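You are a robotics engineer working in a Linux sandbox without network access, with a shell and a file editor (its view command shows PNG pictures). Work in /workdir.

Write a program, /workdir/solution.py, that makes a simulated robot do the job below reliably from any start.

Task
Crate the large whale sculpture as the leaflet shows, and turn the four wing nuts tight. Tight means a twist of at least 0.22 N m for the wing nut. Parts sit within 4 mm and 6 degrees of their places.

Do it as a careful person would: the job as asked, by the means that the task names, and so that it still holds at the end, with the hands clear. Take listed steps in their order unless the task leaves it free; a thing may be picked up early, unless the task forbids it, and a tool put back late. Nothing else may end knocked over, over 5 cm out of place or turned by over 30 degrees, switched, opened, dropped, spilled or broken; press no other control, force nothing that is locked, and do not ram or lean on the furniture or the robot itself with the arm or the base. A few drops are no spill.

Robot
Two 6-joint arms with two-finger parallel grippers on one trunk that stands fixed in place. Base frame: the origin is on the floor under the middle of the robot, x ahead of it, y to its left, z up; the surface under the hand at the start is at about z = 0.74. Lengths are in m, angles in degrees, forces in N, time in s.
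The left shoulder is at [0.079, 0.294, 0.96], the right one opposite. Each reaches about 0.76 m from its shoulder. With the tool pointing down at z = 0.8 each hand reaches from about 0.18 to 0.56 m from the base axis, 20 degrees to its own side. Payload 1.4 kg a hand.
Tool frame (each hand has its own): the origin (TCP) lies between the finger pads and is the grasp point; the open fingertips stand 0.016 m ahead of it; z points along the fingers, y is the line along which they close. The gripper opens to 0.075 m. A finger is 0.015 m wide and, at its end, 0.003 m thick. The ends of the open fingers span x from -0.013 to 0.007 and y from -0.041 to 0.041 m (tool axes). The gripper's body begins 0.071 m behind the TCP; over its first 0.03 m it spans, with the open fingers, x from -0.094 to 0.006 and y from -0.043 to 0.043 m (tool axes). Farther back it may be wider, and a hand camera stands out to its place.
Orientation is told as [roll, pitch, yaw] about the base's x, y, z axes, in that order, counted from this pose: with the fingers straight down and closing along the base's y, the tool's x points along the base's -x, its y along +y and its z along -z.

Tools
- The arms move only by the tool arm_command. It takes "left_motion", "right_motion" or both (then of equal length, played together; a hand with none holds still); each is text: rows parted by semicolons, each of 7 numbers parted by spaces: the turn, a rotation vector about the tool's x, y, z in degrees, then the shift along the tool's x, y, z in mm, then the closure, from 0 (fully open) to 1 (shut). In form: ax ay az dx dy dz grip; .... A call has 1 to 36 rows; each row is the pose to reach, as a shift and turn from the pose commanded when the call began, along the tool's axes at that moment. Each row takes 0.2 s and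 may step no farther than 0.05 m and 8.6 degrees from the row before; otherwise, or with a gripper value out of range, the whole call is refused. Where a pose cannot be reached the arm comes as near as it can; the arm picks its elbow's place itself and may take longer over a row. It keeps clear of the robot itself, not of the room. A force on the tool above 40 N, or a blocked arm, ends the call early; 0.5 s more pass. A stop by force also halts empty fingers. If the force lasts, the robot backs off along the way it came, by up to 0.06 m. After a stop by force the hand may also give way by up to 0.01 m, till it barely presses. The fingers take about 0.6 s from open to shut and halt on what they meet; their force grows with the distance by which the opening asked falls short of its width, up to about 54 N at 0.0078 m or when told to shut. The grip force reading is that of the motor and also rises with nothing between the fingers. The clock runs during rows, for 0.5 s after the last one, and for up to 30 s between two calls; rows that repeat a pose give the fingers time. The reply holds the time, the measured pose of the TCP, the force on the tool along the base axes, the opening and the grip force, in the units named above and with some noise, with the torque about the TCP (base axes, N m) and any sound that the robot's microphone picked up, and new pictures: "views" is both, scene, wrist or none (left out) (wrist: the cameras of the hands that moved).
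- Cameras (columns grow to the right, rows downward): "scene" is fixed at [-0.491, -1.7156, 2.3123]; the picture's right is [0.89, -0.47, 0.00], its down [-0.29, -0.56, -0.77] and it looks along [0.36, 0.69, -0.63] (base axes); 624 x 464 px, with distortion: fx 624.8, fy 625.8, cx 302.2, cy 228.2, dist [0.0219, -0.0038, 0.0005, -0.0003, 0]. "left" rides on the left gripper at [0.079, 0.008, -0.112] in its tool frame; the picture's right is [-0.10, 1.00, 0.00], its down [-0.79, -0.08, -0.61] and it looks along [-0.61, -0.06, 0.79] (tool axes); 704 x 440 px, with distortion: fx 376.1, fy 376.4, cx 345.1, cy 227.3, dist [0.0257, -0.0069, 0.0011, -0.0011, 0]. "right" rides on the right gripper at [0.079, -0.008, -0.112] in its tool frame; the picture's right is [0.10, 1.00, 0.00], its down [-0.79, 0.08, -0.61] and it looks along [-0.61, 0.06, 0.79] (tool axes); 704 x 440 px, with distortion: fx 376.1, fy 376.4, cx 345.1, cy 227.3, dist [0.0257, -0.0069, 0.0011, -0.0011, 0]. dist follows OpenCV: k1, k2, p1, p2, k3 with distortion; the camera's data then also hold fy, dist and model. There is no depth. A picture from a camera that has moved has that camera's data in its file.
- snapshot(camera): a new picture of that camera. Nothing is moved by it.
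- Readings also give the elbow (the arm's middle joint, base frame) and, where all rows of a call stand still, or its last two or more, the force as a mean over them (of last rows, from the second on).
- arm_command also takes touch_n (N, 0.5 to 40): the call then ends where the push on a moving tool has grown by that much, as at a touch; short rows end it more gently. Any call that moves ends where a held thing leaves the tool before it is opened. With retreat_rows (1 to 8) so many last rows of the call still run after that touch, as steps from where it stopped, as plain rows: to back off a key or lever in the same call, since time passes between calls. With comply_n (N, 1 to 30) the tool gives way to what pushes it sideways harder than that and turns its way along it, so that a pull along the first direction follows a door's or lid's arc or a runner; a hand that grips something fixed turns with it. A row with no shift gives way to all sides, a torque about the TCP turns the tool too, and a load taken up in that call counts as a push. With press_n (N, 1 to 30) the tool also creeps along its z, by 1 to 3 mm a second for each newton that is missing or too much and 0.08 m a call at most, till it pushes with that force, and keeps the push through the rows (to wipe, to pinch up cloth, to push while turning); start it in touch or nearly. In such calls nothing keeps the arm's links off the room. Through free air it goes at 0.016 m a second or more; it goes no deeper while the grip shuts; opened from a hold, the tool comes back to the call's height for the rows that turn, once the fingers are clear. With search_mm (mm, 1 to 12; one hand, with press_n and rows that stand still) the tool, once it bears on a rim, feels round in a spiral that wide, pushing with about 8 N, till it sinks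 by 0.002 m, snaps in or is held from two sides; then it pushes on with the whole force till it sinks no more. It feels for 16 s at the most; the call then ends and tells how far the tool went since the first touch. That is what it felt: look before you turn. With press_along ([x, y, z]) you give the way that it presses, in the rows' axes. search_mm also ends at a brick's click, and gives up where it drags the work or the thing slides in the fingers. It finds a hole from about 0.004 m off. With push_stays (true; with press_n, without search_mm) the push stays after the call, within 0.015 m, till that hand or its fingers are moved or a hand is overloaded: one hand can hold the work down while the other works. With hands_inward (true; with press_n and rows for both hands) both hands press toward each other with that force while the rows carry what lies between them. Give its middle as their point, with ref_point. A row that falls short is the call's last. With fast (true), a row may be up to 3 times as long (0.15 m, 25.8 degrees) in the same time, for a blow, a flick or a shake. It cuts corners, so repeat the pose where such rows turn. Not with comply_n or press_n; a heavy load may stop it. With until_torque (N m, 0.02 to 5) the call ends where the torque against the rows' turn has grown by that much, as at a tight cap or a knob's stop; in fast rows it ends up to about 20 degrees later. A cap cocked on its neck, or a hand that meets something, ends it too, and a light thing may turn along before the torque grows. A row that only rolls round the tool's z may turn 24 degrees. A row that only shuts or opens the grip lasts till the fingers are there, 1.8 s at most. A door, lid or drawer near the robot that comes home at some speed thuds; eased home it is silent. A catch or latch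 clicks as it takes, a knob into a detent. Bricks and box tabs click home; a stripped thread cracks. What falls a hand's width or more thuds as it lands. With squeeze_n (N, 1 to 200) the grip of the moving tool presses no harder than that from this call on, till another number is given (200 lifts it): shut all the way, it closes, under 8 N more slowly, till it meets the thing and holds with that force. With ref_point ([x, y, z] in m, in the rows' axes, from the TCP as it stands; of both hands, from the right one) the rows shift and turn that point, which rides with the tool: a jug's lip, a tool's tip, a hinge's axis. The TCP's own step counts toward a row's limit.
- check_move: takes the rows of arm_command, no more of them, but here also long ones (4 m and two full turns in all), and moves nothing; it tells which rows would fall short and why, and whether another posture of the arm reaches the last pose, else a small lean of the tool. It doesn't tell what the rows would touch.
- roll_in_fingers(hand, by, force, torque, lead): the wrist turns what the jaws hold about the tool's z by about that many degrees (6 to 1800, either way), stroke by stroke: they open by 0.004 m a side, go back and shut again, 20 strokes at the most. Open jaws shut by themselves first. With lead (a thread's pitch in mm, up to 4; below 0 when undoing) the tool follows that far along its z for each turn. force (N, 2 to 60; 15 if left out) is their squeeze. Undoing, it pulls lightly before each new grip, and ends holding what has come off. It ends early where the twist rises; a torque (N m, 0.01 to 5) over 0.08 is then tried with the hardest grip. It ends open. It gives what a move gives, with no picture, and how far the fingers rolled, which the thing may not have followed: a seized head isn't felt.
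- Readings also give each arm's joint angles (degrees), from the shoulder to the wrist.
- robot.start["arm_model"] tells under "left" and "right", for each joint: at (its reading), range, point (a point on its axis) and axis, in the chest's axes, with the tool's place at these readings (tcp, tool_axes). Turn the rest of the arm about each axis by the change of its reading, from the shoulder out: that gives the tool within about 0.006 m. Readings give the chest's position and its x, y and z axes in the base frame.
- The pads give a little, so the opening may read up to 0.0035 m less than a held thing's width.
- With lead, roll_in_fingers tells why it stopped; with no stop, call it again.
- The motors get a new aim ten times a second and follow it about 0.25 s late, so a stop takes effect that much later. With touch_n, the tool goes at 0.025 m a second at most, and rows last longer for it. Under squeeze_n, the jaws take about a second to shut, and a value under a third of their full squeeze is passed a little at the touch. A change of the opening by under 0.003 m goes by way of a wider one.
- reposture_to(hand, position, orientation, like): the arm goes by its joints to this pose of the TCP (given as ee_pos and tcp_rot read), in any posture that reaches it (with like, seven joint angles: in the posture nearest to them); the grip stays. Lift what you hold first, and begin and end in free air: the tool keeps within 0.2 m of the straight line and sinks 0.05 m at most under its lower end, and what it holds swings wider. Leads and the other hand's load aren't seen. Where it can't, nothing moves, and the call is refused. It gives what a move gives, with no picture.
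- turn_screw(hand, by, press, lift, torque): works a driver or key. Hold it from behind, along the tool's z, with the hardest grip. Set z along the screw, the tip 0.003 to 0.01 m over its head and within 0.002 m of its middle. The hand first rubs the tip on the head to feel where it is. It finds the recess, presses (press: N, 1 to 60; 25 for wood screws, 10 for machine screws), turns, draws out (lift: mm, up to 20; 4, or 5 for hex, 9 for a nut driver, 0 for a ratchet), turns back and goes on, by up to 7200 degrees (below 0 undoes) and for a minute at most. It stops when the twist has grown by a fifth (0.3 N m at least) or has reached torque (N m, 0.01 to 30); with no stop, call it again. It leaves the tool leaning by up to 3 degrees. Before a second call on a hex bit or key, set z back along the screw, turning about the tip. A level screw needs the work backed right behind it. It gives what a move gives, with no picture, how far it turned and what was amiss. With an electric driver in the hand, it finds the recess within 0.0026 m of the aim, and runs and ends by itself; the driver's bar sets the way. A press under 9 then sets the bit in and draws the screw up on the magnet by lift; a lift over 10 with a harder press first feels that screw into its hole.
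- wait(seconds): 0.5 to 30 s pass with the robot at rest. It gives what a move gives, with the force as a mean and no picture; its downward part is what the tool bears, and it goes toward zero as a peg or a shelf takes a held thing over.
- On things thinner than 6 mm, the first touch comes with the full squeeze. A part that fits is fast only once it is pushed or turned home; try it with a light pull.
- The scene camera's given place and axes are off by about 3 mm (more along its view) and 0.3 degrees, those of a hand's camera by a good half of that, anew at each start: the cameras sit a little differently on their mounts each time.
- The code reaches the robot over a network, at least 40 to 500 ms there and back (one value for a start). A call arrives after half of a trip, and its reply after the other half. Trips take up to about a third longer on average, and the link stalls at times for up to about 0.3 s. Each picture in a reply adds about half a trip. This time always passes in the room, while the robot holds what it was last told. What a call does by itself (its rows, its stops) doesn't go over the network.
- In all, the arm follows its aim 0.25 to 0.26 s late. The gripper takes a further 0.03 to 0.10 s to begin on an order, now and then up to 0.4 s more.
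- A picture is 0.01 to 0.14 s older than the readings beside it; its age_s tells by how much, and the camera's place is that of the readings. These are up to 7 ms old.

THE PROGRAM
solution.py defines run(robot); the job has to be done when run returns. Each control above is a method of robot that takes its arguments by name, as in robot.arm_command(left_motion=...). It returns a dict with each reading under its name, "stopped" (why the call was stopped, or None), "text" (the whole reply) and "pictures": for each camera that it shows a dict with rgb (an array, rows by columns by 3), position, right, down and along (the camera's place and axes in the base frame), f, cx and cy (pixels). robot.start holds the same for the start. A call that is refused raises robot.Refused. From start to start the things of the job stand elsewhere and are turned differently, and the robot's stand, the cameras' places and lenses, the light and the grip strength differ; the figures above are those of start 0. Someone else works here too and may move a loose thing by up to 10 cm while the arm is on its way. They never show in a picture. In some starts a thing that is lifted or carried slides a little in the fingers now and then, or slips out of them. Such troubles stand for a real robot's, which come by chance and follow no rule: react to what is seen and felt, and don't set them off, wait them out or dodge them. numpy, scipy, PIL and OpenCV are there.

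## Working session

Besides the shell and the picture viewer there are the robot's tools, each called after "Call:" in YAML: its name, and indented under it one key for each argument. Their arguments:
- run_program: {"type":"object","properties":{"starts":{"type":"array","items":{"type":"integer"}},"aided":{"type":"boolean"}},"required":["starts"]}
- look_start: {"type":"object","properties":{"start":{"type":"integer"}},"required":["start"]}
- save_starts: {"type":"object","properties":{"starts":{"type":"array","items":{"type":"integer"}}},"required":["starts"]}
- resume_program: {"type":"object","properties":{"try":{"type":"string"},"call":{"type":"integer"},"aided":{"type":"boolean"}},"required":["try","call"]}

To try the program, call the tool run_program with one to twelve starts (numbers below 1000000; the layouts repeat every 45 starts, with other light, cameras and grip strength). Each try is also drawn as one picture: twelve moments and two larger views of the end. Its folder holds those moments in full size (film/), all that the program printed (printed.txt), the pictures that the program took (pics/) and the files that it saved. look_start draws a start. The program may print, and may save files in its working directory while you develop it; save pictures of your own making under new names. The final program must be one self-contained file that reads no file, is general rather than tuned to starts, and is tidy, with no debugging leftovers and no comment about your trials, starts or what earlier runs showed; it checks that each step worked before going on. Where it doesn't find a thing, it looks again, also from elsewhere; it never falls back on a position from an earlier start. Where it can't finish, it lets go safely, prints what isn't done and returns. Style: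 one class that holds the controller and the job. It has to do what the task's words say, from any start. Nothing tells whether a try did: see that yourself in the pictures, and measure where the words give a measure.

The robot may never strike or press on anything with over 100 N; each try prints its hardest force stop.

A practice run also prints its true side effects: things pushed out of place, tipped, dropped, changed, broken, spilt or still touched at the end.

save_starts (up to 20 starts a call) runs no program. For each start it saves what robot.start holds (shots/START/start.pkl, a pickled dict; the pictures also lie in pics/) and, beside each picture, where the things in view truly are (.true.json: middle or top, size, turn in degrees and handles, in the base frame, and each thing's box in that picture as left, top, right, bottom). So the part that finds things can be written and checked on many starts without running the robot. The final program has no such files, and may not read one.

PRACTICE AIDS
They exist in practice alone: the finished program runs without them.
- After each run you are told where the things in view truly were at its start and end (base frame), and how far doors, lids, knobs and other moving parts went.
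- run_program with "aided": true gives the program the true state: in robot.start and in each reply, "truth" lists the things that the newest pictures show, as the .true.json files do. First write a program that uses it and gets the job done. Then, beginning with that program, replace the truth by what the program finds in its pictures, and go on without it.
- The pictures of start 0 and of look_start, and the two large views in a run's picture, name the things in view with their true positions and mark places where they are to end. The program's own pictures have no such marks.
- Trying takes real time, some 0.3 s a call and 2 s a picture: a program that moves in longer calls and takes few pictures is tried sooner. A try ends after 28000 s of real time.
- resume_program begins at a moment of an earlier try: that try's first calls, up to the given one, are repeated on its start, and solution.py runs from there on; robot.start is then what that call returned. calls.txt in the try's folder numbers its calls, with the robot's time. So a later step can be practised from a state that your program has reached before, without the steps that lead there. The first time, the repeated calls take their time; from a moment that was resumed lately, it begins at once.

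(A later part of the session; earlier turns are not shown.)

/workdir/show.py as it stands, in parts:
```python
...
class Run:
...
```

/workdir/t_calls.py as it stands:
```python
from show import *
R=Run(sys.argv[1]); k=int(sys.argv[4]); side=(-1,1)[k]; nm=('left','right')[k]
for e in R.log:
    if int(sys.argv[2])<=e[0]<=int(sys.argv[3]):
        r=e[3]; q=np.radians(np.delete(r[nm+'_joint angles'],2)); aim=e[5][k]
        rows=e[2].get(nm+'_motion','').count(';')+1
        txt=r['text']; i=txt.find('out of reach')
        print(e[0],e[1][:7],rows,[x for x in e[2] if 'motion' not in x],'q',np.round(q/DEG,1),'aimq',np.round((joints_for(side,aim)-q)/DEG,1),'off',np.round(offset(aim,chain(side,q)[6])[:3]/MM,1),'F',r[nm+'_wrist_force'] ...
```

```bash
cd /workdir && python t_calls.py 043_start173 262 282 1 | cut -c1-330; python - <<'E'
from show import *
R=Run('043_start173')
last=None
for n,c,a,r,tools,aims in R.log:
    if 255<=n<=293 and r.get('truth'):
        s=[(t['name'][:10],t.get('centre'),t.get('tilt')) for t in r['truth'] if any(k in t['name'] for k in ('post','base','pallet','cradle'))]
        if s!=last: print(n,s)
        last=s
print([x['n'] for x in R.shots if x['n']>255])
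E
```

```text
262 arm_com 1 [] q [ 24.9  19.3  98.5  40.   48.  -56.4] aimq [-0.   0.5  0.  -0.2 -0.4 -0. ] off [-1.6  0.  -2.7] F [0.0, -1.0, 0.8] w 0.0273  
263 arm_com 1 ['views'] q [ 24.9  19.3  98.5  40.   48.  -56.4] aimq [-0.   0.5  0.  -0.2 -0.4 -0. ] off [-1.6  0.  -2.7] F [0.4, -1.0, 0.1] w 0.0273  
264 arm_com 1 ['views'] q [ 24.9  19.3  98.5  40.   48.  -56.4] aimq [-0.   0.5  0.  -0.2 -0.4 -0. ] off [-1.6  0.  -2.7] F [-0.2, -0.3, 0.2] w 0.0273  
265 arm_com 2 [] q [ 24.6  19.8  99.7  38.4  47.8 -55.9] aimq [ 0.3  0.  -1.2  1.4 -0.2 -0.5] off [ 5.  -0.7  1.6] F [-2.5, 0.8, -0.6] w 0.0273  
266 arm_com 1 ['views'] q [ 24.6  19.8  99.7  38.4  47.8 -55.9] aimq [-0.1  0.5  0.2 -0.4 -0.5  0.4] off [-1.8 -0.6 -2.7] F [-0.2, -0.8, 0.9] w 0.0273  
267 arm_com 1 ['views'] q [ 24.6  19.8  99.7  38.4  47.8 -55.9] aimq [-0.1  0.5  0.2 -0.4 -0.5  0.4] off [-1.8 -0.6 -2.7] F [-0.2, 0.4, 0.1] w 0.0273  
268 arm_com 9 [] q [ 24.9  20.8 101.7  36.   48.5 -54.9] aimq [-0.4 -0.5 -1.8  2.  -1.2 -0.6] off [10.1  1.3  7.7] F [0.4, 0.3, 1.5] w 0.0272  
269 arm_com 1 ['views'] q [ 24.9  20.8 101.7  36.   48.5 -54.9] aimq [0.1 0.6 0.4 1.  1.1 0.1] off [-9.3 -3.8 -2.9] F [0.0, 0.7, 0.9] w 0.0272  
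270 arm_com 1 ['views'] q [ 24.9  20.8 101.7  36.   48.5 -54.9] aimq [0.1 0.6 0.4 1.  1.1 0.1] off [-9.3 -3.8 -2.9] F [0.4, 0.3, 0.1] w 0.0272  
271 arm_com 26 [] q [ 24.8  26.1 110.1  10.   33.1 -50.7] aimq [ 0.2 -4.7 -8.  27.  16.5 -4.1] off [-24.  -10.2  43.9] F [-7.5, -4.1, 23.9] w 0.0272  
272 arm_com 1 [] q [ 24.5  29.6 112.4   9.5  37.6 -52. ] aimq [ 0.1  3.   0.7  2.3  9.8 -2.7] off [-48.4   2.2  -9.4] F [-1.3, 0.2, -1.1] w 0.04 ght hand): the force on the tool passed its limit  
273 arm_com 5 [] q [ 20.4  25.7 110.6  18.6  36.3 -58.7] aimq [ 4.1  3.9  1.8 -9.1  1.3  6.7] off [ -8.2  -7.1 -37.6] F [0.1, 0.5, -1.0] w 0.0359  
274 arm_com 1 ['views'] q [ 20.4  25.7 110.6  18.6  36.3 -58.7] aimq [-0.3 -0.3  0.9 -0.2 -1.1  0.3] off [-0.6 -4.4  1. ] F [-1.1, 0.8, -1.5] w 0.0359  
275 arm_com 1 ['views'] q [ 20.4  25.7 110.6  18.6  36.3 -58.7] aimq [-0.3 -0.3  0.9 -0.2 -1.1  0.3] off [-0.6 -4.4  1. ] F [0.2, 0.1, -1.7] w 0.0359  
276 arm_com 1 [] q [ 20.4  25.7 110.5  18.6  36.3 -58.7] aimq [-0.3 -0.3  1.  -0.2 -1.1  0.3] off [-1.1 -4.9  0.9] F [-0.5, 0.2, -1.6] w 0.0359  
277 arm_com 14 [] q [  1.3  21.3  87.5  29.3  92.1 -64.9] aimq [ 18.8   4.1  24.  -10.9 -56.9   6.5] off [  40.5 -153.8 -313.8] F [-1.9, -0.4, 0.5] w 0.0049  
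278 repostu 1 ['hand', 'position', 'orientation', 'like'] q [  1.2  21.2  87.6  29.2  92.  -64.8] aimq [ 0.1  0.1 -0.1  0.1  0.1 -0.1] off [ 0.6 -0.1 -0.2] F [0.3, -1.2, 0.6] w 0.0049  
279 arm_com 5 [] q [  1.5  22.3  86.7  29.3  92.9 -65.3] aimq [-0.2 -1.   0.8 -0.  -0.8  0.4] off [ 0.2 -0.9  4.3] F [-0.7, -1.2, 6.7] w 0.005  
280 arm_com 7 [] q [ 16.1  17.5  88.6  37.8  94.  -66.4] aimq [-14.3   7.   -0.3  -4.3  -0.5   0.8] off [-107.7   38.6  -57.4] F [8.6, -0.5, 5.7] w 0.005  
281 repostu 1 ['hand', 'position', 'orientation', 'like'] q [ 16.   17.6  88.8  36.   94.2 -66.5] aimq [ 0.  -0.  -0.2  1.8 -0.2  0.1] off [-1.5 -5.6  1.3] F [1.8, 0.1, -1.7] w 0.0045  
282 arm_com 5 [] q [ 16.2  17.7  88.3  35.6  93.8 -66.5] aimq [-0.2 -0.1  0.3  2.2  0.2  0.1] off [-6.  -9.   0.7] F [0.2, 0.7, -0.6] w 0.0051 ght hand): the arm was blocked; the commanded pose 
255 [('foam cradl', [0.458, -0.227, 0.779], 0), ('foam cradl', [0.458, -0.14, 0.779], 0), ('corner pos', [0.522, -0.28, 0.808], 0), ('corner pos', [0.664, -0.242, 0.787], 0), ('corner pos', [0.625, -0.347, 0.787], 0), ('corner pos', [0.521, -0.045, 0.808], 0)]
257 [('foam cradl', [0.458, -0.227, 0.779], 0), ('foam cradl', [0.458, -0.14, 0.779], 0), ('corner pos', [0.522, -0.28, 0.808], 0), ('corner pos', [0.666, -0.243, 0.788], 0), ('corner pos', [0.625, -0.347, 0.787], 0), ('corner pos', [0.521, -0.045, 0.808], 0)]
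258 [('foam cradl', [0.458, -0.227, 0.779], 0), ('foam cradl', [0.458, -0.14, 0.779], 0), ('corner pos', [0.522, -0.28, 0.808], 0), ('corner pos', [0.664, -0.243, 0.802], 0), ('corner pos', [0.625, -0.347, 0.787], 0), ('corner pos', [0.521, -0.045, 0.808], 0)]
260 [('foam cradl', [0.458, -0.227, 0.779], 0), ('foam cradl', [0.458, -0.14, 0.779], 0), ('corner pos', [0.522, -0.28, 0.808], 0), ('corner pos', [0.664, -0.243, 0.803], 0), ('corner pos', [0.625, -0.347, 0.787], 0), ('corner pos', [0.521, -0.045, 0.808], 0)]
261 [('foam cradl', [0.458, -0.227, 0.779], 0), ('foam cradl', [0.458, -0.14, 0.779], 0), ('corner pos', [0.522, -0.28, 0.808], 0), ('corner pos', [0.398, -0.045, 0.938], 1), ('corner pos', [0.625, -0.347, 0.787], 0), ('corner pos', [0.521, -0.045, 0.808], 0)]
262 [('foam cradl', [0.458, -0.227, 0.779], 0), ('foam cradl', [0.458, -0.14, 0.779], 0), ('corner pos', [0.522, -0.28, 0.808], 0), ('corner pos', [0.398, -0.045, 0.937], 1), ('corner pos', [0.625, -0.347, 0.787], 0), ('corner pos', [0.521, -0.045, 0.808], 0)]
265 [('foam cradl', [0.458, -0.227, 0.779], 0), ('foam cradl', [0.458, -0.14, 0.779], 0), ('corner pos', [0.522, -0.28, 0.808], 0), ('corner pos', [0.397, -0.044, 0.929], 0), ('corner pos', [0.625, -0.347, 0.787], 0), ('corner pos', [0.521, -0.045, 0.808], 0)]
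268 [('foam cradl', [0.458, -0.227, 0.779], 0), ('foam cradl', [0.458, -0.14, 0.779], 0), ('corner pos', [0.522, -0.28, 0.808], 0), ('corner pos', [0.394, -0.045, 0.913], 1), ('corner pos', [0.625, -0.347, 0.787], 0), ('corner pos', [0.521, -0.045, 0.808], 0)]
271 [('foam cradl', [0.459, -0.212, 0.83], 15), ('foam cradl', [0.459, -0.128, 0.807], 15), ('corner pos', [0.522, -0.256, 0.872], 15), ('corner pos', [0.395, -0.002, 0.901], 16), ('corner pos', [0.625, -0.347, 0.787], 0), ('corner pos', [0.522, -0.028, 0.81], 16)]
272 [('foam cradl', [0.458, -0.224, 0.78], 34), ('foam cradl', [0.459, -0.14, 0.779], 0), ('corner pos', [0.521, -0.281, 0.808], 0), ('corner pos', [0.397, -0.044, 0.809], 0), ('corner pos', [0.625, -0.347, 0.787], 0), ('corner pos', [0.523, -0.044, 0.808], 0)]
273 [('foam cradl', [0.458, -0.224, 0.78], 34), ('foam cradl', [0.459, -0.14, 0.779], 0), ('corner pos', [0.521, -0.281, 0.808], 0), ('corner pos', [0.397, -0.044, 0.808], 0), ('corner pos', [0.625, -0.347, 0.787], 0), ('corner pos', [0.523, -0.044, 0.808], 0)]
277 [('foam cradl', [0.351, -0.227, 0.748], 90), ('foam cradl', [0.433, -0.388, 0.777], 105), ('corner pos', [0.396, -0.399, 0.797], 40), ('corner pos', [0.612, -0.352, 0.949], 40), ('corner pos', [0.625, -0.347, 0.787], 0), ('corner pos', [0.564, -0.468, 0.949], 40)]
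278 [('foam cradl', [0.351, -0.227, 0.748], 90), ('foam cradl', [0.418, -0.374, 0.764], 90), ('corner pos', [0.396, -0.399, 0.797], 40), ('corner pos', [0.612, -0.352, 0.949], 40), ('corner pos', [0.625, -0.347, 0.787], 0), ('corner pos', [0.564, -0.468, 0.949], 40)]
279 [('foam cradl', [0.351, -0.227, 0.748], 90), ('foam cradl', [0.417, -0.374, 0.763], 89), ('corner pos', [0.397, -0.399, 0.798], 39), ('corner pos', [0.615, -0.353, 0.946], 39), ('corner pos', [0.625, -0.347, 0.787], 0), ('corner pos', [0.567, -0.469, 0.947], 39)]
280 [('foam cradl', [0.351, -0.227, 0.748], 90), ('foam cradl', [0.436, -0.346, 0.763], 74), ('corner pos', [0.437, -0.367, 0.795], 44), ('corner pos', [0.58, -0.209, 0.957], 44), ('corner pos', [0.625, -0.347, 0.787], 0), ('corner pos', [0.605, -0.332, 0.957], 44)]
281 [('foam cradl', [0.351, -0.227, 0.748], 90), ('foam cradl', [0.437, -0.346, 0.763], 73), ('corner pos', [0.438, -0.366, 0.795], 43), ('corner pos', [0.581, -0.208, 0.956], 43), ('corner pos', [0.625, -0.347, 0.787], 0), ('corner pos', [0.608, -0.331, 0.956], 43)]
282 [('foam cradl', [0.351, -0.227, 0.748], 90), ('foam cradl', [0.445, -0.341, 0.764], 66), ('corner pos', [0.443, -0.359, 0.796], 43), ('corner pos', [0.584, -0.202, 0.96], 43), ('corner pos', [0.625, -0.347, 0.787], 0), ('corner pos', [0.612, -0.324, 0.957], 43)]
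283 [('foam cradl', [0.351, -0.227, 0.748], 90), ('foam cradl', [0.444, -0.342, 0.764], 69), ('corner pos', [0.442, -0.36, 0.795], 44), ('corner pos', [0.575, -0.194, 0.957], 44), ('corner pos', [0.625, -0.347, 0.787], 0), ('corner pos', [0.608, -0.316, 0.957], 44)]
284 [('foam cradl', [0.351, -0.227, 0.748], 90), ('foam cradl', [0.445, -0.341, 0.764], 68), ('corner pos', [0.444, -0.36, 0.796], 43), ('corner pos', [0.577, -0.192, 0.957], 43), ('corner pos', [0.625, -0.347, 0.787], 0), ('corner pos', [0.612, -0.313, 0.955], 43)]
285 [('foam cradl', [0.351, -0.227, 0.748], 90), ('foam cradl', [0.445, -0.341, 0.764], 68), ('corner pos', [0.444, -0.36, 0.795], 43), ('corner pos', [0.576, -0.192, 0.957], 43), ('corner pos', [0.625, -0.347, 0.787], 0), ('corner pos', [0.611, -0.313, 0.956], 43)]
286 [('foam cradl', [0.351, -0.227, 0.748], 90), ('foam cradl', [0.446, -0.341, 0.764], 68), ('corner pos', [0.445, -0.36, 0.796], 43), ('corner pos', [0.576, -0.191, 0.957], 43), ('corner pos', [0.625, -0.347, 0.787], 0), ('corner pos', [0.612, -0.312, 0.955], 43)]
287 [('foam cradl', [0.351, -0.227, 0.748], 90), ('foam cradl', [0.446, -0.341, 0.764], 68), ('corner pos', [0.445, -0.359, 0.795], 43), ('corner pos', [0.575, -0.19, 0.956], 43), ('corner pos', [0.625, -0.347, 0.787], 0), ('corner pos', [0.611, -0.311, 0.956], 43)]
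288 [('foam cradl', [0.351, -0.227, 0.748], 90), ('foam cradl', [0.446, -0.341, 0.764], 68), ('corner pos', [0.446, -0.359, 0.796], 43), ('corner pos', [0.576, -0.189, 0.956], 43), ('corner pos', [0.625, -0.347, 0.787], 0), ('corner pos', [0.613, -0.31, 0.955], 43)]
289 [('foam cradl', [0.351, -0.227, 0.748], 90), ('foam cradl', [0.447, -0.341, 0.764], 68), ('corner pos', [0.446, -0.359, 0.795], 43), ('corner pos', [0.575, -0.188, 0.956], 43), ('corner pos', [0.625, -0.347, 0.787], 0), ('corner pos', [0.612, -0.309, 0.955], 43)]
290 [('foam cradl', [0.351, -0.227, 0.748], 90), ('foam cradl', [0.447, -0.341, 0.763], 68), ('corner pos', [0.447, -0.359, 0.796], 43), ('corner pos', [0.576, -0.188, 0.956], 43), ('corner pos', [0.625, -0.347, 0.787], 0), ('corner pos', [0.614, -0.308, 0.955], 43)]
291 [('foam cradl', [0.351, -0.227, 0.748], 90), ('foam cradl', [0.447, -0.341, 0.763], 68), ('corner pos', [0.447, -0.359, 0.795], 43), ('corner pos', [0.574, -0.188, 0.956], 43), ('corner pos', [0.625, -0.347, 0.787], 0), ('corner pos', [0.612, -0.308, 0.956], 43)]
292 [('foam cradl', [0.351, -0.227, 0.748], 90), ('foam cradl', [0.447, -0.34, 0.763], 68), ('corner pos', [0.448, -0.359, 0.796], 43), ('corner pos', [0.575, -0.187, 0.956], 43), ('corner pos', [0.625, -0.347, 0.787], 0), ('corner pos', [0.614, -0.306, 0.955], 43)]
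293 [('foam cradl', [0.336, -0.175, 0.748], 90), ('foam cradl', [0.331, -0.332, 0.768], 90), ('corner pos', [0.3, -0.363, 0.769], 87), ('corner pos', [0.318, -0.337, 1.035], 87), ('corner pos', [0.625, -0.347, 0.787], 0), ('corner pos', [0.3, -0.452, 0.988], 88)]
[259, 263, 264, 266, 267, 269, 270, 274, 275]
```

```bash
cd /workdir && cat src/h_plan.py src/k_run.py
```

```text
    # ------------------------------------------------------------ choosing grasps

    def reach_costs(self, arm, tools, rise, care):
        """How awkward it is to hold something at these tool poses, to lift it by rise and to back off from it.
        With more care, postures near the ends of the joints' range cost more."""
        costs = np.full(tools.shape[:-2], np.inf)
        wrists = apply(tools, (-0.044, 0, -0.1663))
        some = ((tools[..., 2, 2] < 0.1) & (apply(tools, (0.083, 0, -0.118))[..., 2] > (TABLE + 15) * MM)
                & (norm(wrists - self.frames(arm)[0][:3, 3]) < 0.62))
        some[some] = np.isfinite(strain(joints_for(arm.side, inv(self.root(arm)) @ tools[some]), -12))
        if some.any():
            rise = np.broadcast_to(rise, some.shape)[some]
            poses = np.array([tools[some], shifted(tools[some], np.outer(rise, EZ)), tools[some] @ pose(EZ * -STANDOFF)])
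            postures = self.readings_for(arm, poses)
            twisted = np.abs(postures - postures[0]).max((0, 2)) > 60 * DEG
            worst = strain(postures).max(0)
            costs[some] = np.where(twisted, np.inf, worst + care * worst ** 2 + 0.5 * (1 + tools[some][:, 2, 2]))
        return costs

    def room_costs(self, arm, tools, openings, rise, scenery, least):
        """How tight it is for the hand at these tool poses, on the way to them and on the way up from them."""
        poses = [tools @ pose(EZ * -back) for back in np.linspace(0, STANDOFF, 4)]
        poses += [shifted(tools, np.outer(rise * up, EZ)) for up in np.linspace(0, 1, 2 + int(rise.max() / 0.02))[1:]]
        openings = openings - np.where(np.arange(len(poses)) < 4, 0, PLAY)[:, None]
        gaps = self.clearance(arm, self.readings_for(arm, np.array(poses)), openings, scenery, beside=PARKED).min(0)
        return np.select([gaps > 1 * MM, gaps > least], [2 * np.maximum(1 - gaps / (8 * MM), 0) ** 2, SQUEEZE + 4 - gaps / MM], np.inf)

    def make_table(self, thing, arms, tools, openings, rise, extra, care=1, least=1 * MM):
        """Choices of a tool pose, in rows and columns; the room for the hand is checked only for the promising ones."""
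        arms, openings, rise, extra = (np.broadcast_to(a, tools.shape[:2]) for a in (arms, openings, rise, extra))
        table = Record(thing=thing, arms=arms, tools=tools, openings=openings, rise=rise, least=least, costs=extra.copy(),
                       checked=np.zeros(arms.shape, bool))
        for a, arm in enumerate(self.arms):
            own = (arms == a) & np.isfinite(extra)
            table.costs[own] += self.reach_costs(arm, tools[own], rise[own], care)
        return table

    def cheapest(self, tables, extra=0.0, without=()):
        """The column for which the tables' best rows cost the least together: that cost, the column and those rows."""
        while True:
            totals = extra + sum(table.costs.min(0) for table in tables)
            columns = np.argsort(totals)[:min(30, np.isfinite(totals).sum())]
            if not len(columns):
                return np.inf, 0, [0] * len(tables)
            rows = [table.costs[:, columns].argmin(0) for table in tables]
            if all(table.checked[row[0], columns[0]] for table, row in zip(tables, rows)):
                return totals[columns[0]], columns[0], [row[0] for row in rows]
            for table, row in zip(tables, rows):
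                self.check_room(table, row, columns, without)

    def check_room(self, table, rows, columns, without=()):
        for a, arm in enumerate(self.arms):
            own = (table.arms[rows, columns] == a) & ~table.checked[rows, columns]
            at = rows[own], columns[own]
            if own.any():
                scenery = self.obstacles(table.thing, *without)
                table.costs[at] += self.room_costs(arm, table.tools[at], table.openings[at], table.rise[at], scenery, table.least)
                table.checked[at] = True

    def lift_of(self, thing):
        """How far straight up a thing has to be taken to be free."""
        shape, heights = thing.part.shape, np.arange(5, 140, 5) * MM
        points = apply(self.where(thing), shape.skin) + heights[:, None, None] * EZ
        near = gaps_to(self.scenery(thing), points, shape.radii, 5 * MM).min(1) < 4 * MM
        return max(20 * MM, heights[near].max(initial=0) + 8 * MM)

    def ways_out(self, thing):
        """The table for picking a thing up: a row for each skew, a column for each arm and grasp."""
        part, tools, openings, extra = thing.part, [], [], []
        for skew in [skew for skew in part.skews if norm((thing.T[:3, :3] @ skew)[:2]) < (44 if part is self.kit.nut else 31) * DEG]:
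            G = pose(part.pinches, turn(skew)) @ shifted(part.grasps, -part.pinches)
            opening = np.minimum(part.widths + PLAY + norm(skew) * part.spans, OPEN)
            middles, radii = spread_hand(self.right.balls, opening - 0.5 * PLAY)
            clear = (gaps_to([(part.shape, pose())], apply(G, middles), radii, 1 * MM).min(1) > 0) | (norm(skew) == 0)
            clear &= (np.abs(skew) < part.most_skew + 0.1 * DEG).all(1) & (np.abs(part.grasps[:, :3, 1] @ skew) < 12.5 * DEG)
            turned = thing.T @ G @ inv(part.grasps)
            if norm(skew) and abs(thing.T[2, :3] @ unit(skew)) > 0.9:
                corners = apply(turned[clear], part.shape.edges[::12, :3])
                clear[clear] = gaps_to(self.obstacles(thing), corners, 0.0, 5 * MM).min(1, initial=1.0) > 2 * MM
            tools.append(thing.T @ G)
            openings.append(opening)
            extra.append(np.where(clear, norm(skew) * 5 + (norm(skew) > 0), np.inf))
        return self.make_table(thing, np.repeat([0, 1], len(part.grasps)), np.tile(tools, (1, 2, 1, 1)), np.tile(openings, 2),
                               self.lift_of(thing), np.tile(extra + part.costs, 2) + thing.grudges, least=-3 * MM)

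    def ways_in(self, thing, seat):
        """The table for putting a thing in its seat: a row for each way round and each pose at which it may be let go."""
        part = thing.part
        turns = about(2, np.arange(0, 180, 15) * DEG) if part is self.kit.nut else [pose()]
        ends = [Record(way=T @ twin, drop=drop, lean=lean) for drop, lean in seat.releases for T in turns for twin in part.twins]
        targets = np.array([self.in_mouth(seat.T, seat, end.drop - seat.rise, end.lean) @ end.way for end in ends])
        drops, leans = np.array([[[end.drop], [abs(end.lean)]] for end in ends]).transpose(1, 0, 2)
        extra = drops / (20 * MM) + (drops > 0) + leans / (3 * DEG) + np.tile(np.where(part.rough, np.inf, part.costs), 2)
        table = self.make_table(thing, np.repeat([0, 1], len(part.grasps)), np.tile(targets[:, None] @ part.grasps, (1, 2, 1, 1)),
                                np.tile(part.widths + PLAY, 2), seat.rise - drops + 8 * MM, extra, care=8)
        table.ends = ends
        return table

    @staticmethod
    def in_mouth(T, seat, height, lean):
        """The pose of a part whose seat is at T, at a height over the seat's mouth and leaning on its rim."""
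        return shifted(T, EZ * seat.rise) @ about(0, lean) @ pose(EZ * height)

    def make_move(self, cost, out, column, **goal):
        """A move that picks a thing up and takes it to a seat, to a spot or to the other hand."""
        row = np.where(out.checked, out.costs, np.inf)[:, column].argmin()
        return Record(cost=cost, thing=out.thing, arm=self.arms[out.arms[row, column]], opening=out.openings[row, column],
                      reach=inv(out.thing.T) @ out.tools[row, column], grasp=column % len(out.thing.part.grasps),
                      lift=out.rise[row, column], **{"seat": None, "spot": None, "meeting": None, **goal})

    def move_to_seat(self, out, seat, way):
        cost, column, rows = self.cheapest([out, way])
        return self.make_move(cost, out, column, seat=seat, end=way.ends[rows[1]])

    def spots(self, thing, rest):
        """Poses at which the thing could stay for a while in this way of resting, with the cost of each."""
        shape = thing.part.shape
        places = grid(np.array([(self.bench[0, 0] + 0.04, -0.42), (0.2, 0.46)]), 25 * MM, TABLE * MM)
        tries = shifted(about(2, np.arange(0, 360, 15) * DEG) @ rest, places[:, None]).reshape(-1, 4, 4)
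        some = slice(0, None, 1 + len(shape.skin) // 70)
        for points, radii in ((shape.core[:4], 0.0), (shape.skin[some], shape.radii[some])):
            points = apply(tries, points)
            gaps = np.minimum(gaps_to([(self.room, pose()), *self.obstacles(thing)], points, radii, 30 * MM),
                              points[..., 0] - self.bench[0, 0] - 10 * MM).min(1)
            tries, gaps = tries[gaps > 10 * MM], gaps[gaps > 10 * MM]
        return tries, 1 - gaps / (30 * MM)

    def good_columns(self, table, count=12, standing=False):
        """For each arm, some well-differing columns of a table that have room for the hand; with standing, only those whose
        grasp lets the part be stood on the bench."""
        part = table.thing.part
        middles, radii = spread_hand(self.right.balls, part.widths + PLAY)
        barred = np.tile(np.where(standing & ((apply(part.grasps, middles)[..., 2] - radii).min(1) < 0), np.inf, 0), 2)
        columns = np.flatnonzero(np.isfinite(table.costs.min(0) + barred))
        for _ in range(3):
            self.check_room(table, table.costs[:, columns].argmin(0), columns)
        costs = np.where(table.checked, table.costs, np.inf).min(0) + barred
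        return [a * len(part.grasps) + k for a, own in enumerate(costs.reshape(2, -1)) for k in varied(part.grasps, own, count)]

    def move_to_spot(self, out, ways, firsts):
        """The first of two moves to the seats of ways: the thing is picked up by one of the columns firsts and stood on the bench."""
        thing, part = out.thing, out.thing.part
        spots, extra = self.spots(thing, pose())
        halves = [[(column, np.where(out.checked, out.costs, np.inf)[:, column].min()) for column in firsts],
                  [(column, way.costs[:, column].min()) for way in ways for column in self.good_columns(way, 8, True)]]
        if not all(halves) or not len(spots):
            return NO_MOVE
        tables = []
        for half in halves:
            columns, costs = map(np.array, zip(*half))
            arms, grasps = np.divmod(columns, len(part.grasps))
            tables.append(self.make_table(thing, arms[:, None], spots @ part.grasps[grasps, None], part.widths[grasps, None] + PLAY,
                                          20 * MM, (costs + 0.5 * part.costs[grasps])[:, None]))
        cost, spot, rows = self.cheapest(tables, extra)
        if cost > SQUEEZE and (suited := tables[1].costs.min(0) < SQUEEZE).any():
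            # Where no spot suits both moves, the first brings the thing nearer to one that suits the second.
            marks = np.c_[spots[:, :2, 3] / 0.4, spots[:, :2, 0]]
            halfway = self.cheapest(tables[:1], extra + 12 + 5 * thing.stopovers + 8 * cdist(marks, marks[suited]).min(1))
            cost, spot, rows = min((cost, spot, rows), halfway, key=lambda choice: choice[0])
        return self.make_move(cost + (9 if self.is_slat(part) else 3) + 3 * thing.stopovers, out, firsts[rows[0]], spot=spots[spot])

    def handy_spot(self, thing, arm, held, width, rest, shun=EZ):
        """The cost and the pose of the best open spot, near a shoulder and away from the point shun, at which an arm can leave
        a thing in this way of resting. held is the thing's pose in the tool's frame."""
        spots, extra = self.spots(thing, rest)
        if not len(spots):
            return np.inf, None
        far = np.min([norm(spots[:, :2, 3] - self.frames(each)[0][:2, 3]) for each in self.arms], 0)
        extra = 2 * extra + 12 * np.abs(far - 0.33) + np.where(norm(spots[:, :3, 3] - shun) < 0.22, np.inf, 0)
        extra += 5 * thing.stopovers * (norm(spots[:, :3, 3] - self.where(thing)[:3, 3]) < 0.06)
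        table = self.make_table(thing, int(arm is self.right), spots[None] @ inv(held), width + PLAY, 20 * MM, 0.0)
        cost, spot, _ = self.cheapest([table], extra)
        return cost, spots[spot]

    def move_aside(self, thing, shun=EZ):
        """A move that takes a thing, turned as it comes up, to where it is easy to reach, and out of the way of the point shun."""
        out, part, moves = self.ways_out(thing), thing.part, [NO_MOVE]
        for column in self.good_columns(out, 3):
            move = self.make_move(np.where(out.checked, out.costs, np.inf)[:, column].min(), out, column)
            held = inv(part.grasps[move.grasp])
            rest = grounded(part.shape, (thing.T @ move.reach @ held)[:3, :3])
            cost, move.spot = self.handy_spot(thing, move.arm, held, part.widths[move.grasp], rest, shun)
            move.cost += cost + 6
            moves.append(move)
        return cheaper(*moves)

    def move_by_hands(self, out, seats, ways):
        """A move in which one hand picks a thing up and passes it to the other, which takes it to one of the seats."""
        part, count = out.thing.part, len(out.thing.part.grasps)
        firsts = np.array(self.good_columns(out, 14), int)
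        seconds = [(k, column) for k, way in enumerate(ways) for column in self.good_columns(way, 28)]
        if not len(firsts) or not seconds:
            return NO_MOVE
        columns, meetings = np.r_[firsts, [column for _, column in seconds]], self.meetings(part)
        own = np.r_[np.where(out.checked, out.costs, np.inf).min(0)[firsts], [ways[k].costs[:, c].min() for k, c in seconds]]
        arms, grasps = np.divmod(columns, count)
        costs = own[:, None] + self.make_table(out.thing, arms[:, None], meetings @ part.grasps[grasps, None], 0.0, 0.0, 0.0).costs
        options = []
        for i in range(len(firsts)):
            for j in np.flatnonzero(arms != arms[i]):
                if j >= len(firsts) and np.isfinite(totals := costs[i] + costs[j]).any():
                    options += [(totals[m], i, j, m) for m in np.argsort(totals)[:2] if np.isfinite(totals[m])]
        apart = {}
        for cost, i, j, m in sorted(options):
            giver, taker = self.arms[arms[i]], self.arms[arms[j]]
            if (i, j) not in apart:
                apart[i, j] = self.hands_apart(part, giver, grasps[i], grasps[j])
            if apart[i, j]:
                q, p = (self.readings_for(arm, meetings[m] @ part.grasps[grasps[k]]) for arm, k in ((giver, i), (taker, j)))
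                if min(self.clearance(giver, q, 0.02, self.obstacles(), beside=p),
                       self.clearance(taker, p, 0.02, self.obstacles(), beside=q)) > -12 * MM:
                    k, column = seconds[j - len(firsts)]
                    return self.make_move(cost + 3, out, firsts[i], meeting=meetings[m], second=grasps[j], seat=seats[k],
                                          end=ways[k].ends[ways[k].costs[:, column].argmin()])
        return NO_MOVE

    def meetings(self, part):
        """Poses of a part, in the air before the robot, at which it could pass from hand to hand."""
        turns = Rotation.random(700, random_state=0).as_matrix()
        middle = np.mean([self.frames(arm)[0][:3, 3] for arm in self.arms], 0) * (1, 1, 0)
        return np.concatenate([pose(middle + place - turns @ part.shape.middle, turns)
                               for place in ((0.28, 0, 0.19), (0.28, 0.09, 0.17), (0.36, 0.03, 0.22))])

    def hands_apart(self, part, giver, first, second):
        """Whether two hands can hold a part by these grasps together, and each come and go while the other holds it."""
        hands = []
        for arm, k in ((giver, first), (self.other(giver), second)):
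            middles, radii = spread_hand(arm.balls, part.widths[k] + np.array([0, PLAY, PLAY]))
            hands.append((apply(part.grasps[k] @ pose(np.outer((0, 0.3, 1), EZ) * -STANDOFF), middles), radii))
        (a, ra), (b, rb) = hands
        wanted = (ra + np.where(ra > 7 * MM, 6, 2) * MM)[:, None] + rb + np.where(rb > 7 * MM, 6, 2) * MM
        return all((cdist(a[i], b[j]) > wanted).all() for i, j in ((0, 0), (0, 1), (0, 2), (1, 0), (2, 0)))

    def spot_for(self, arm):
        """A pose on the bench at which the arm can leave the thing that it holds, standing if that can be."""
        thing = arm.held
        rests = [rest @ twin for rest in thing.part.rests for twin in thing.part.twins]
        for rest in [*rests, grounded(thing.part.shape, self.where(thing)[:3, :3])]:
            cost, spot = self.handy_spot(thing, arm, thing.T, thing.width, rest)
            if np.isfinite(cost):
                return spot
        raise RuntimeError("there is no room to put the " + thing.part.name + " down")

    def loose_near(self, thing):
        """The loose parts round a thing, the nearest first."""
        loose = [other for other in self.things if len(other.part.grasps) and not other.seat and other is not thing]
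        return sorted(loose, key=lambda other: norm(other.T[:3, 3] - thing.T[:3, 3]))[:6]

    def pick_cost(self, thing, without=()):
        return self.cheapest([self.ways_out(thing)], 0, without)[0]

    def move_blocker(self, thing):
        """A move that takes away a loose neighbour which keeps the hands from the thing."""
        near = self.loose_near(thing)
        costs = np.minimum([self.pick_cost(thing, near[:count]) for count in range(len(near) + 1)], 3 * SQUEEZE)
        for k in np.argsort(np.diff(costs)):
            if costs[k + 1] < costs[k] - SQUEEZE / 2:
                move = self.move_aside(near[k], thing.T[:3, 3])
                if np.isfinite(move.cost):
                    return move
        return NO_MOVE

    def plan(self, seats):
        """The next move toward filling these seats, which all take the same part."""
        outs = [self.ways_out(thing) for thing in self.of_kind(seats[0].part) if not thing.seat]
        ways = [self.ways_in(outs[0].thing, seat) for seat in seats]
        for out in outs:
            out.ways = [Record(**{**vars(way), "thing": out.thing, "costs": way.costs.copy(), "checked": way.checked.copy()})
                        for way in ways]
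        moves = [[self.move_to_seat(out, seat, way) for seat, way in zip(seats, out.ways)] for out in outs]
        pairs = zip(*linear_sum_assignment([[min(move.cost, 9 + move.cost / 20, 20) for move in row] for row in moves]))
        best = min((moves[i][j] for i, j in pairs), key=lambda move: move.cost - 4 * (move.seat.T[0, 3] > 0))
        if best.cost > 6:
            best = cheaper(best, *[self.move_to_spot(out, out.ways, self.good_columns(out, standing=True)) for out in outs])
        if best.cost > (4.4 if self.is_slat(seats[0].part) else SQUEEZE):
            best = cheaper(best, *[self.move_by_hands(out, seats, out.ways) for out in outs])
        for out in outs:
            if best.cost > SQUEEZE and np.isfinite(fitting := min(self.cheapest([way])[0] for way in out.ways)):
                aside = self.move_aside(out.thing)
                aside.cost += fitting + 8 * out.thing.stopovers
                best = cheaper(best, self.move_blocker(out.thing), aside)
        return best

    def plan_ahead(self, seats):
        """A move, if one is needed, that fetches a part before these seats are filled and bar the way to it."""
        empty = [seat for step in self.steps.values() for seat in step if not seat.thing]
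        for thing in [thing for thing in self.things if len(thing.part.grasps) and not thing.seat and not thing.lost]:
            near = self.loose_near(thing)
            with self.imagined(seats):
                cost_then = self.pick_cost(thing, near)
            if cost_then > SQUEEZE and self.pick_cost(thing, near) < cost_then - 1:
                out, own = self.ways_out(thing), [seat.part is thing.part for seat in empty].index(True)
                move = self.move_blocker(thing) if self.cheapest([out])[0] > SQUEEZE else NO_MOVE
                if move is NO_MOVE:
                    firsts = self.good_columns(out, standing=True)
                    with self.imagined(empty[:own]):
                        move = self.move_to_spot(out, [self.ways_in(thing, empty[own])], firsts)
                move = move if np.isfinite(move.cost) else self.move_aside(thing)
                if np.isfinite(move.cost):
                    return move
        return None

    @contextmanager
    def imagined(self, seats):
        """Plans made within this reckon with these seats as filled."""
        self.ghosts = [(seat.part.shape, seat.T) for seat in seats]
        try:
            yield
        finally:
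            self.ghosts = []

    # ------------------------------------------------------------ the job

    def shelves(self, area):
        """Where within an area something may come to lie: each place's corners and height."""
        places = [(area, TABLE * MM)]
        for thing in self.things:
            if thing.part.deck is not None and not thing.lost:
                corners = apply(thing.T, np.vstack(thing.part.shape.corners))[:, :2]
                within = np.array([np.maximum(corners.min(0), area[0]), np.minimum(corners.max(0), area[1])])
                if (within[0] < within[1]).all():
                    places.append((within, thing.T[2, 3] + thing.part.deck * MM))
        return places

    def refind(self, thing, reaches=(0.14, 0.2, 0.3, 1.0, 1.0)):
        """Searches for a thing that is not where it was thought to be, near that place first. Gives the views that it took."""
        points, part = grid(self.bench, 15 * MM, (TABLE + 2) * MM), thing.part
        was, views = thing.T[:3, 3].copy(), []
        self.reset(thing, pose(-EZ), spread(1, 1))
        wishes = np.exp(-(norm(points[:, :2] - was[:2]) / 0.11) ** 2)
        for reach in reaches:
            self.keep_high(part is not self.kit.nut)
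            views += [self.scan(points, wishes) for _ in range(2 if reach < 1 else 3)]
            targets = [self.inspect(views, [part], was, reach) for _ in range(0 if reach < 0.2 else 2)]
            self.keep_high(False)
            area = np.clip(was[:2] + [[-reach], [reach]], *self.bench + [[-0.015], [0.015]])
            found = [fit for rests in (part.rests[:1], part.rests[1:]) if rests
                     for within, level in self.shelves(area) for fit in self.detect(views, part, rests, within, level=level)]
            for target in targets if len(part.grasps) else ():
                if all(fit.share < 0.85 for fit in found):
                    around = np.array([[-1], [1]]) * (0.6 * norm(part.shape.half) + 15 * MM)
                    found += self.detect(views, part, leaning(part), target[:2] + around)
            best = max(found, key=lambda fit: fit.merit, default=None)
            if best and (targets or best.share > 0.85):
                self.reset(thing, best.T, self.resting(best.T, 3, 2) + spread(1, 2) * (best.T[2, 2] < 0.999))
                thing.lost = False
                break
            wishes = wishes + 0.3 * (norm(points[:, :2] - was[:2]) < 1.5 * reach)
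        return views

    def refind_rack(self, rack):
        """Finds a rack anew together with the slats in it; one that is not in its slot then counts as lost by itself."""
        slats, empty, was = [thing for thing in self.things if thing.rack is rack], rack.part, rack.T
        shape = rack_shape(2 * empty.shape.half[0] / MM, [slat.place for slat in slats])
        rack.part, rack.lost = make_part(empty.name, shape, "wood", period=360), True
        for slat in slats:
            self.reset(slat, pose(-EZ), spread(1, 1))
        try:
            views = self.refind(rack, (0.14, 0.2))
        finally:
            self.reset(rack, was if rack.lost else rack.T, self.resting(was, 3, 2))
            rack.part, rack.lost = empty, False
            for slat in slats:
                self.reset(slat, rack.T @ slat.place, self.resting(rack.T, 3, 1))
        for slat in slats:
            fit = self.rate(views, [view.free for view in views], slat.part, slat.T, self.scenery(slat))
            slat.lost = fit.share < 0.6
            slat.rack = None if slat.lost else rack

    def free_hands(self):
        """Stands whatever a hand still holds on the bench."""
        for arm in self.arms:
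            if arm.held:
                self.check_hold(arm, 1.5, 3.0)
                self.slide(arm, shifted(self.tool(arm), EZ * self.lift_of(arm.held)), 8 * MM)
                self.put_down(arm)

    def advance(self, seats):
        """One move toward finishing these seats."""
        part = seats[0].part
        self.keep_high(False)
        self.free_hands()
        for thing in self.things:
            if thing.lost and thing.rack:
                self.refind_rack(thing.rack)
        for thing in [t for t in self.things if t.lost and (t.T[2, 3] > -0.5 or t.part is part)]:
            self.refind(thing)
            if thing.lost and thing.part is part:
                raise LookupError("a " + part.name + " cannot be found")
        loose_nuts = [seat for seat in seats if seat.thing and seat.part is self.kit.nut]
        if loose_nuts:
            return self.screw_down(loose_nuts[0])
        move = None if seats[0].foreseen else self.plan_ahead(seats)
        for seat in seats if move is None else ():
            seat.foreseen = True
        move = move or self.plan([seat for seat in seats if seat.part is part])
        if not np.isfinite(move.cost):
            for thing in self.of_kind(part):
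                thing.lost = not thing.seat
            raise LookupError("no hand can bring a " + part.name + " to its place")
        self.carry(move)
        if move.seat and move.seat.thing:
            move.seat.done = part is not self.kit.nut

    def do_step(self, name):
        seats, troubles = self.steps[name], 0
        for _ in range(4 * len(seats) + 12):
            left = [seat for seat in seats if not seat.done]
            if not left:
                return
            try:
                self.advance(left)
            except (RuntimeError, LookupError, self.robot.Refused) as trouble:
                print(f"{name}: {trouble}")
                troubles += 4 if isinstance(trouble, LookupError) else 1
                if troubles > 11:
                    break
        raise RuntimeError(f"the {name} could not be put right")

    def do_job(self):
        try:
            self.survey()
            for name in self.steps:
                self.do_step(name)
        except (RuntimeError, LookupError, self.robot.Refused) as trouble:
            print("Giving up:", trouble)
        self.stand_clear()
        left = [name for name, seats in self.steps.items() if not all(seat.done for seat in seats)]
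        print("Not done: " + ", ".join(left) if left else "The whale is crated and the four wing nuts are tight.")

    def stand_clear(self):
        """Puts down what the hands hold and folds the arms away."""
        for action in (self.free_hands, lambda: self.park(self.left), lambda: self.park(self.right)):
            try:
                action()
            except (RuntimeError, self.robot.Refused) as trouble:
                print("Standing clear:", trouble)


def run(robot):
    Crater(robot).do_job()
```

```bash
cd /workdir && ls runs/043_start173/*.pkl runs/043_start151/*.pkl; grep -v "settle\|search\|detect\|^   " runs/043_start151/trace.txt | awk '{n=substr($1,2)+0} n>=95' | grep -v "track.* base ok" | cut -c1-200 | head -70
```

```text
runs/043_start151/ck_crad_57.pkl
runs/043_start151/ck_crad_87.pkl
runs/043_start151/ck_end_113.pkl
runs/043_start151/ck_survey_35.pkl
runs/043_start151/ck_whal_104.pkl
runs/043_start151/ck_whal_108.pkl
runs/043_start151/ck_whal_112.pkl
runs/043_start151/ck_whal_97.pkl
runs/043_start151/log.pkl
runs/043_start173/ck_crad_115.pkl
runs/043_start173/ck_crad_77.pkl
runs/043_start173/ck_crad_92.pkl
runs/043_start173/ck_end_293.pkl
runs/043_start173/ck_post_224.pkl
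runs/043_start173/ck_post_251.pkl
runs/043_start173/ck_post_275.pkl
runs/043_start173/ck_post_279.pkl
runs/043_start173/ck_post_281.pkl
runs/043_start173/ck_post_282.pkl
runs/043_start173/ck_post_284.pkl
runs/043_start173/ck_post_286.pkl
runs/043_start173/ck_post_288.pkl
runs/043_start173/ck_post_290.pkl
runs/043_start173/ck_post_292.pkl
runs/043_start173/ck_survey_55.pkl
runs/043_start173/ck_whal_125.pkl
runs/043_start173/ck_whal_139.pkl
runs/043_start173/ck_whal_178.pkl
runs/043_start173/ck_whal_200.pkl
runs/043_start173/log.pkl
[97 249] TROUBLE RuntimeError('the fingers did not get hold of the whale') carry
[104 265] TROUBLE LookupError('no hand can bring a whale to its place') advance
[108 274] TROUBLE LookupError('no hand can bring a whale to its place') advance
[112 282] TROUBLE LookupError('no hand can bring a whale to its place') advance
[113 289] end cpu 89 wall 566
```

```bash
cd /workdir && grep -v "settle\|search" runs/043_start151/trace.txt | awk '/^\[/ {n=substr($1,2)+0} n>=86 && n<=104' | grep -v "track.* base ok" | cut -c1-200 | head -40; python t_truth.py 043_start151 whale 80 113; python t_calls.py 043_start151 88 98 0 | cut -c1-250; python show.py 043_start151 88-104 3 0.62; sed -n 104,186p src/d_parts.py
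```

```text
[87 226] left [ 0.5 -0.2  0.3] [ 0.2  0.  57.3] F [ 1.  0. -1.] w 24.1
[87 226] MOVE whale (195.1 363.3 -26.0|-0.5 0.2 76.4) l47R*:23.6 pinch [-26.   0.  21.] to (120.0 405.0 -25.7|0.0 0.0 45.0)
[89 236]   track left whale ok share 0.90 seen 170 sur 0 [ 0.77  1.41 -0.77 -0.01 -0.01  0.01]
[91 240]   track left whale ok share 0.74 seen 134 sur 3 [-1.48 -0.84  0.35 -0.09 -0.22 -0.26]
[97 249] TROUBLE RuntimeError('the fingers did not get hold of the whale') carry
[104 265] detect whale 0.4s 
      (259.0 383.7 -26.2|-0.2 0.2 87.8) share 0.87 merit 59 lead 59
[104 265] detect whale 2.9s
[104 265] TROUBLE LookupError('no hand can bring a whale to its place') advance
80 [{'centre': [0.755, 0.301, 0.761], 'yaw': 77.0, 'tilt': 0, 'foot_top_z': [0.74, 0.781]}]
94 [{'centre': [0.77, 0.316, 0.789], 'yaw': 106.0, 'tilt': 66, 'foot_top_z': [0.717, 0.861]}]
95 [{'centre': [0.818, 0.321, 0.761], 'yaw': 89.0, 'tilt': 0, 'foot_top_z': [0.739, 0.782]}]
96 [{'centre': [0.818, 0.321, 0.761], 'yaw': 89.0, 'tilt': 0, 'foot_top_z': [0.74, 0.782]}]
88 arm_com 28 [] q [-3.8 50.7 74.9  8.1 82.7 79.9] aimq [ 30.6 -35.7  41.5  -5.2 -14.9 -97.2] off [ 45.9 332.5 -13.9] F [0.2, 0.6, 1.2] w 0.0752  
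89 arm_com 1 ['views'] q [-3.8 50.7 75.   8.1 82.7 79.9] aimq [-0.1  1.2 -0.3 -0.  -0.3  0.2] off [ 0.3 -7.1 -6.3] F [-0.5, 0.0, 0.8] w 0.0752  
90 arm_com 5 [] q [-3.5 67.4 60.5  5.8 83.  80.3] aimq [ -0.4 -15.5  14.2   2.3  -0.6  -0.2] off [-2.4 21.4 71.3] F [-6.1, -0.3, 2.1] w 0.0359  
91 arm_com 1 ['views'] q [-3.5 67.4 60.5  5.8 83.  80.3] aimq [ 0.2  1.  -0.4 -0.3  0.2  0.2] off [-1.5 -5.6 -5.5] F [-3.9, -0.1, 2.2] w 0.0359  
92 arm_com 8 [] q [-2.9 78.3 44.1 11.  83.4 80.4] aimq [-0.4 -9.9 16.  -5.5 -0.2  0.1] off [ 0.5 -4.9 29.6] F [-9.8, 0.6, 4.6] w 0.0359  
93 arm_com 1 [] q [-2.8 78.8 42.6 12.5 83.2 80.2] aimq [ 0.1  0.8  0.3 -0.6  0.3  0.3] off [-1.1 -8.4 -5.5] F [-6.3, -0.5, 1.8] w 0.0359  
94 arm_com 1 [] q [-2.7 78.2 42.2  8.9 82.7 80.3] aimq [ 0.1  1.5  0.1  3.8  0.4 -0.3] off [ -4.8 -32.1  -9.6] F [-5.4, -0.2, 3.1] w 0.0008  
95 arm_com 1 [] q [-2.7 78.5 42.5 11.6 82.8 80.3] aimq [ 0.1  1.2 -0.2  1.1  0.3 -0.3] off [ -2.6 -15.7  -6.8] F [0.8, -0.1, 0.4] w 0.036  
96 arm_com 8 [] q [-3.1 67.9 60.1  6.1 83.  79.9] aimq [  0.5  11.8 -17.8   6.6   0.1   0.1] off [ -2.1  -4.6 -37. ] F [4.1, -0.2, -0.8] w 0.036  
97 arm_com 1 [] q [-3.6 67.8 60.4  5.9 83.  80. ] aimq [ 0.2 -1.  -0.   0.   0.3 -0.3] off [-0.9 10.2  5.2] F [4.7, 0.2, -0.8] w 0.036  
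98 arm_com 1 [] q [-3.6 67.7 60.5  5.9 83.  80. ] aimq [ 0.  -1.1  0.2 -0.1  0.2  0.3] off [1.4 9.7 5.5] F [3.7, 0.3, -0.6] w 0.036  
    pieces = tube(*[(x, 0, z, r) for x, z, r in body])
    rings = [[(x, y * wide, z + up) for y, up in circle(0.95 * r, n=10)] for x, z, r in [*body[::2], (83, 18, 2)]]
    for a, b in zip(rings, rings[1:]):
        pieces += solid(a + b)
    for fin in fins:
        for s in (1, -1):
            points = np.array(fin, float) * (1, s, 1)
            pieces += [piece for a, b in zip(points, points[1:]) for piece in edge(a, b, EZ, -EZ)]
            pieces += solid(np.vstack([points + 0.3 * EZ, points - 0.3 * EZ]))
    return make_shape(pieces, 3.0, wide)


def grounded(shape, R):
    """The pose with the turn R in which a shape lies on the origin."""
    return pose(-np.r_[(R @ shape.middle)[:2], (np.vstack(shape.corners) @ R.T)[:, 2].min()], R)


def leaning(part):
    """Poses in which a part may rest that has come down on something else."""
    step = np.clip(14 * MM / norm(part.shape.half), 7 * DEG, 12 * DEG)
    return [grounded(part.shape, turn(unit([*axis, 0]) * k * step) @ rest[:3, :3])
            for rest in part.rests[:3] for k in (1, 2, 3) for axis in circle(1, n=2 + 4 * k)]


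def hold(point, axis, width, cost, depth=5.0, rough=False, across=None, skew=(90, 90, 90), span=45):
    """A way to pinch a part: the point lies between the pads, depth ahead of the TCP and across it along the tool's x,
    and the fingers close along axis. They may come to it askew by so many degrees about the part's axes, and then open
    wider by span for each radian. A rough hold will do for fetching the part but not for fitting it."""
    return Record(point=np.array(point, float), axis=unit(axis), width=width, cost=cost, rough=rough, skew=np.radians(skew),
                  span=span, pad=np.array([depth / 4 - 4 if across is None else across, 0, depth]))


def make_part(name, shape, colour, holds=(), twins=(), lying=(), period=180, guises=(0,), skews=(), weight=0.0,
              snug=(0.7, 0.7, 0.6, 1.2, 1.2, 1.2), deck=None):
    """twins: axes of half turns that leave it the same; lying: turns that bring it to its other ways of resting;
    guises: yaws at which it looks much the same; skews: turns that the closing fingers may give it;
    snug: how near to its seat it comes to rest, in millimetres and degrees; deck: the height of a face that things may lie on."""
    rests = [pose()] + [grounded(shape, Rotation.from_euler("xyz", angles, degrees=True).as_matrix()) for angles in lying]
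    grasps = []
    for h in holds:
        middles, radii = spread_hand(hand_balls(0), (h.width + 3) * MM)
        for y in (h.axis, -h.axis):
            z = turn(np.outer(np.arange(0, 360, 6) * DEG, y)) @ unit(np.cross(y, np.cross(y, EZ if abs(y[2]) < 0.9 else EY)))
            R = np.stack([np.cross(y, z), np.broadcast_to(y, z.shape), z], -1)
            G = pose((h.point - R @ h.pad) * MM, R)
            clear = (distance(shape, apply(G, middles)) > radii).all(1)
            grasps += [(T, h.point * MM, h.width * MM, h.cost, h.rough, h.skew, h.span * MM) for T in G[clear]]
    grasps, pinches, widths, costs, rough, most_skew, spans = map(np.array, zip(*grasps)) if grasps else [()] * 7
    return Record(name=name, shape=shape, colour=colour, rests=rests, period=period * DEG, weight=weight,
                  twins=[pose()] + [swung(pose(), unit(axis) * np.pi, shape.middle) for axis in twins],
                  guises=[flat(0, 0, 0, yaw) for yaw in guises], grasps=grasps, pinches=pinches, widths=widths, costs=costs,
                  rough=rough, deck=deck, snug=np.array(snug), most_skew=most_skew, spans=spans,
                  skews=[np.zeros(3)] + [np.array(skew) * sign * DEG for skew in skews for sign in (1, -1)])


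def make_kit():
    kit = Record(base=make_part("base", base_shape(), "wood", deck=0.0))
    kit.cradle = make_part(
        "cradle", cradle_shape(), "grey", twins=[EZ], lying=[(90, 0, 0), (0, 90, 0), (180, 0, 0)],
        skews=[EZ * 12, EZ * 24, EZ * 36, EZ * 48, EX * 15, EX * 30, (20, 0, 20), (20, 0, -20), (15, 0, 36), (15, 0, -36)],
        holds=[hold((0, 0, 14), EY, 16, 0), *[hold((x, 0, 22), EY, 16, 0.4) for x in (17, -17)],
               hold((0, 0, 24), EX, 58, 0.5, 5, True, skew=(0, 0, 12)), hold((0, 0, 29), EX, 58, 2, 11, True, skew=(0, 0, 12)),
               *[hold((x, 0, 28), EY, 16, 1, 11, True) for x in (24, -24)],
               *[hold((x, 0, 32), EY, 16, 3, 13.5, True, across) for x in (26, -26) for across in (3, -2)]])
    kit.whale = make_part(
        "whale", whale_shape(), "red", period=360, weight=1.0, lying=[(180, 0, 0)], skews=[EZ * 12, EZ * 24],
        snug=(1.5, 1, 1, 3, 3, 1.5),
        holds=[*[hold((x, 0, 23), turn(EX * roll) @ EY, 44, abs(x - 24) / 20 + 4 * abs(roll))
                 for x in (14, 24, 34) for roll in (0, 0.2, -0.2, 0.4, -0.4)],
               *[hold((-26, 0, 21), turn(EX * roll) @ EY, 25, 3, 8, True) for roll in (0, 0.4, -0.4, 0.6, -0.6, 0.8, -0.8)]])
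    kit.post = make_part(
        "post", post_shape(), "wood", period=360, guises=(0, 90, 180, 270), twins=[(1, 1, 0)], weight=0.4,
        lying=[(90, 0, 0), (-90, 0, 0)], skews=[EZ * 12, EZ * 24, *[axis * angle for axis in (EX, EY) for angle in (15, 33, 48)]],
        holds=[hold((0, 0, z), axis, 28, abs(z - 47.5) / 80 + (depth > 5), depth) for axis in (EX, EY)
               for z, depth in ((7, 10), (12, 5), (30, 5), (47.5, 5), (65, 5), (83, 5), (88, 10))])
    kit.racks = {}
    for name, length, along in (("long", 220, (0, 25, -25, 50, -50, 70, -70)), ("short", 110, (0, 14, -14, 28, -28))):
        setattr(kit, name, make_part(
            name + " slat", make_shape(slat_pieces(length), 3.0), "wood", twins=[EZ, EX, EY], lying=[(90, 0, 0)],
            weight=length / 500, snug=(0.7, 0.7, 0.6, 1.5, 0.4, 0.4),
            holds=[*[hold((x, 0, z), EY, 8, (x / 40) ** 2, 6) for x in along for z in (30, 14)],
                   *[hold((x, 0, 22), EZ, 35, 1, 13, True) for x in along[:5]]]))
        kit.racks[name] = [make_part(name + " rack", rack_shape(length, places), "wood", deck=16.5) for places in (rack_places(), ())]
```

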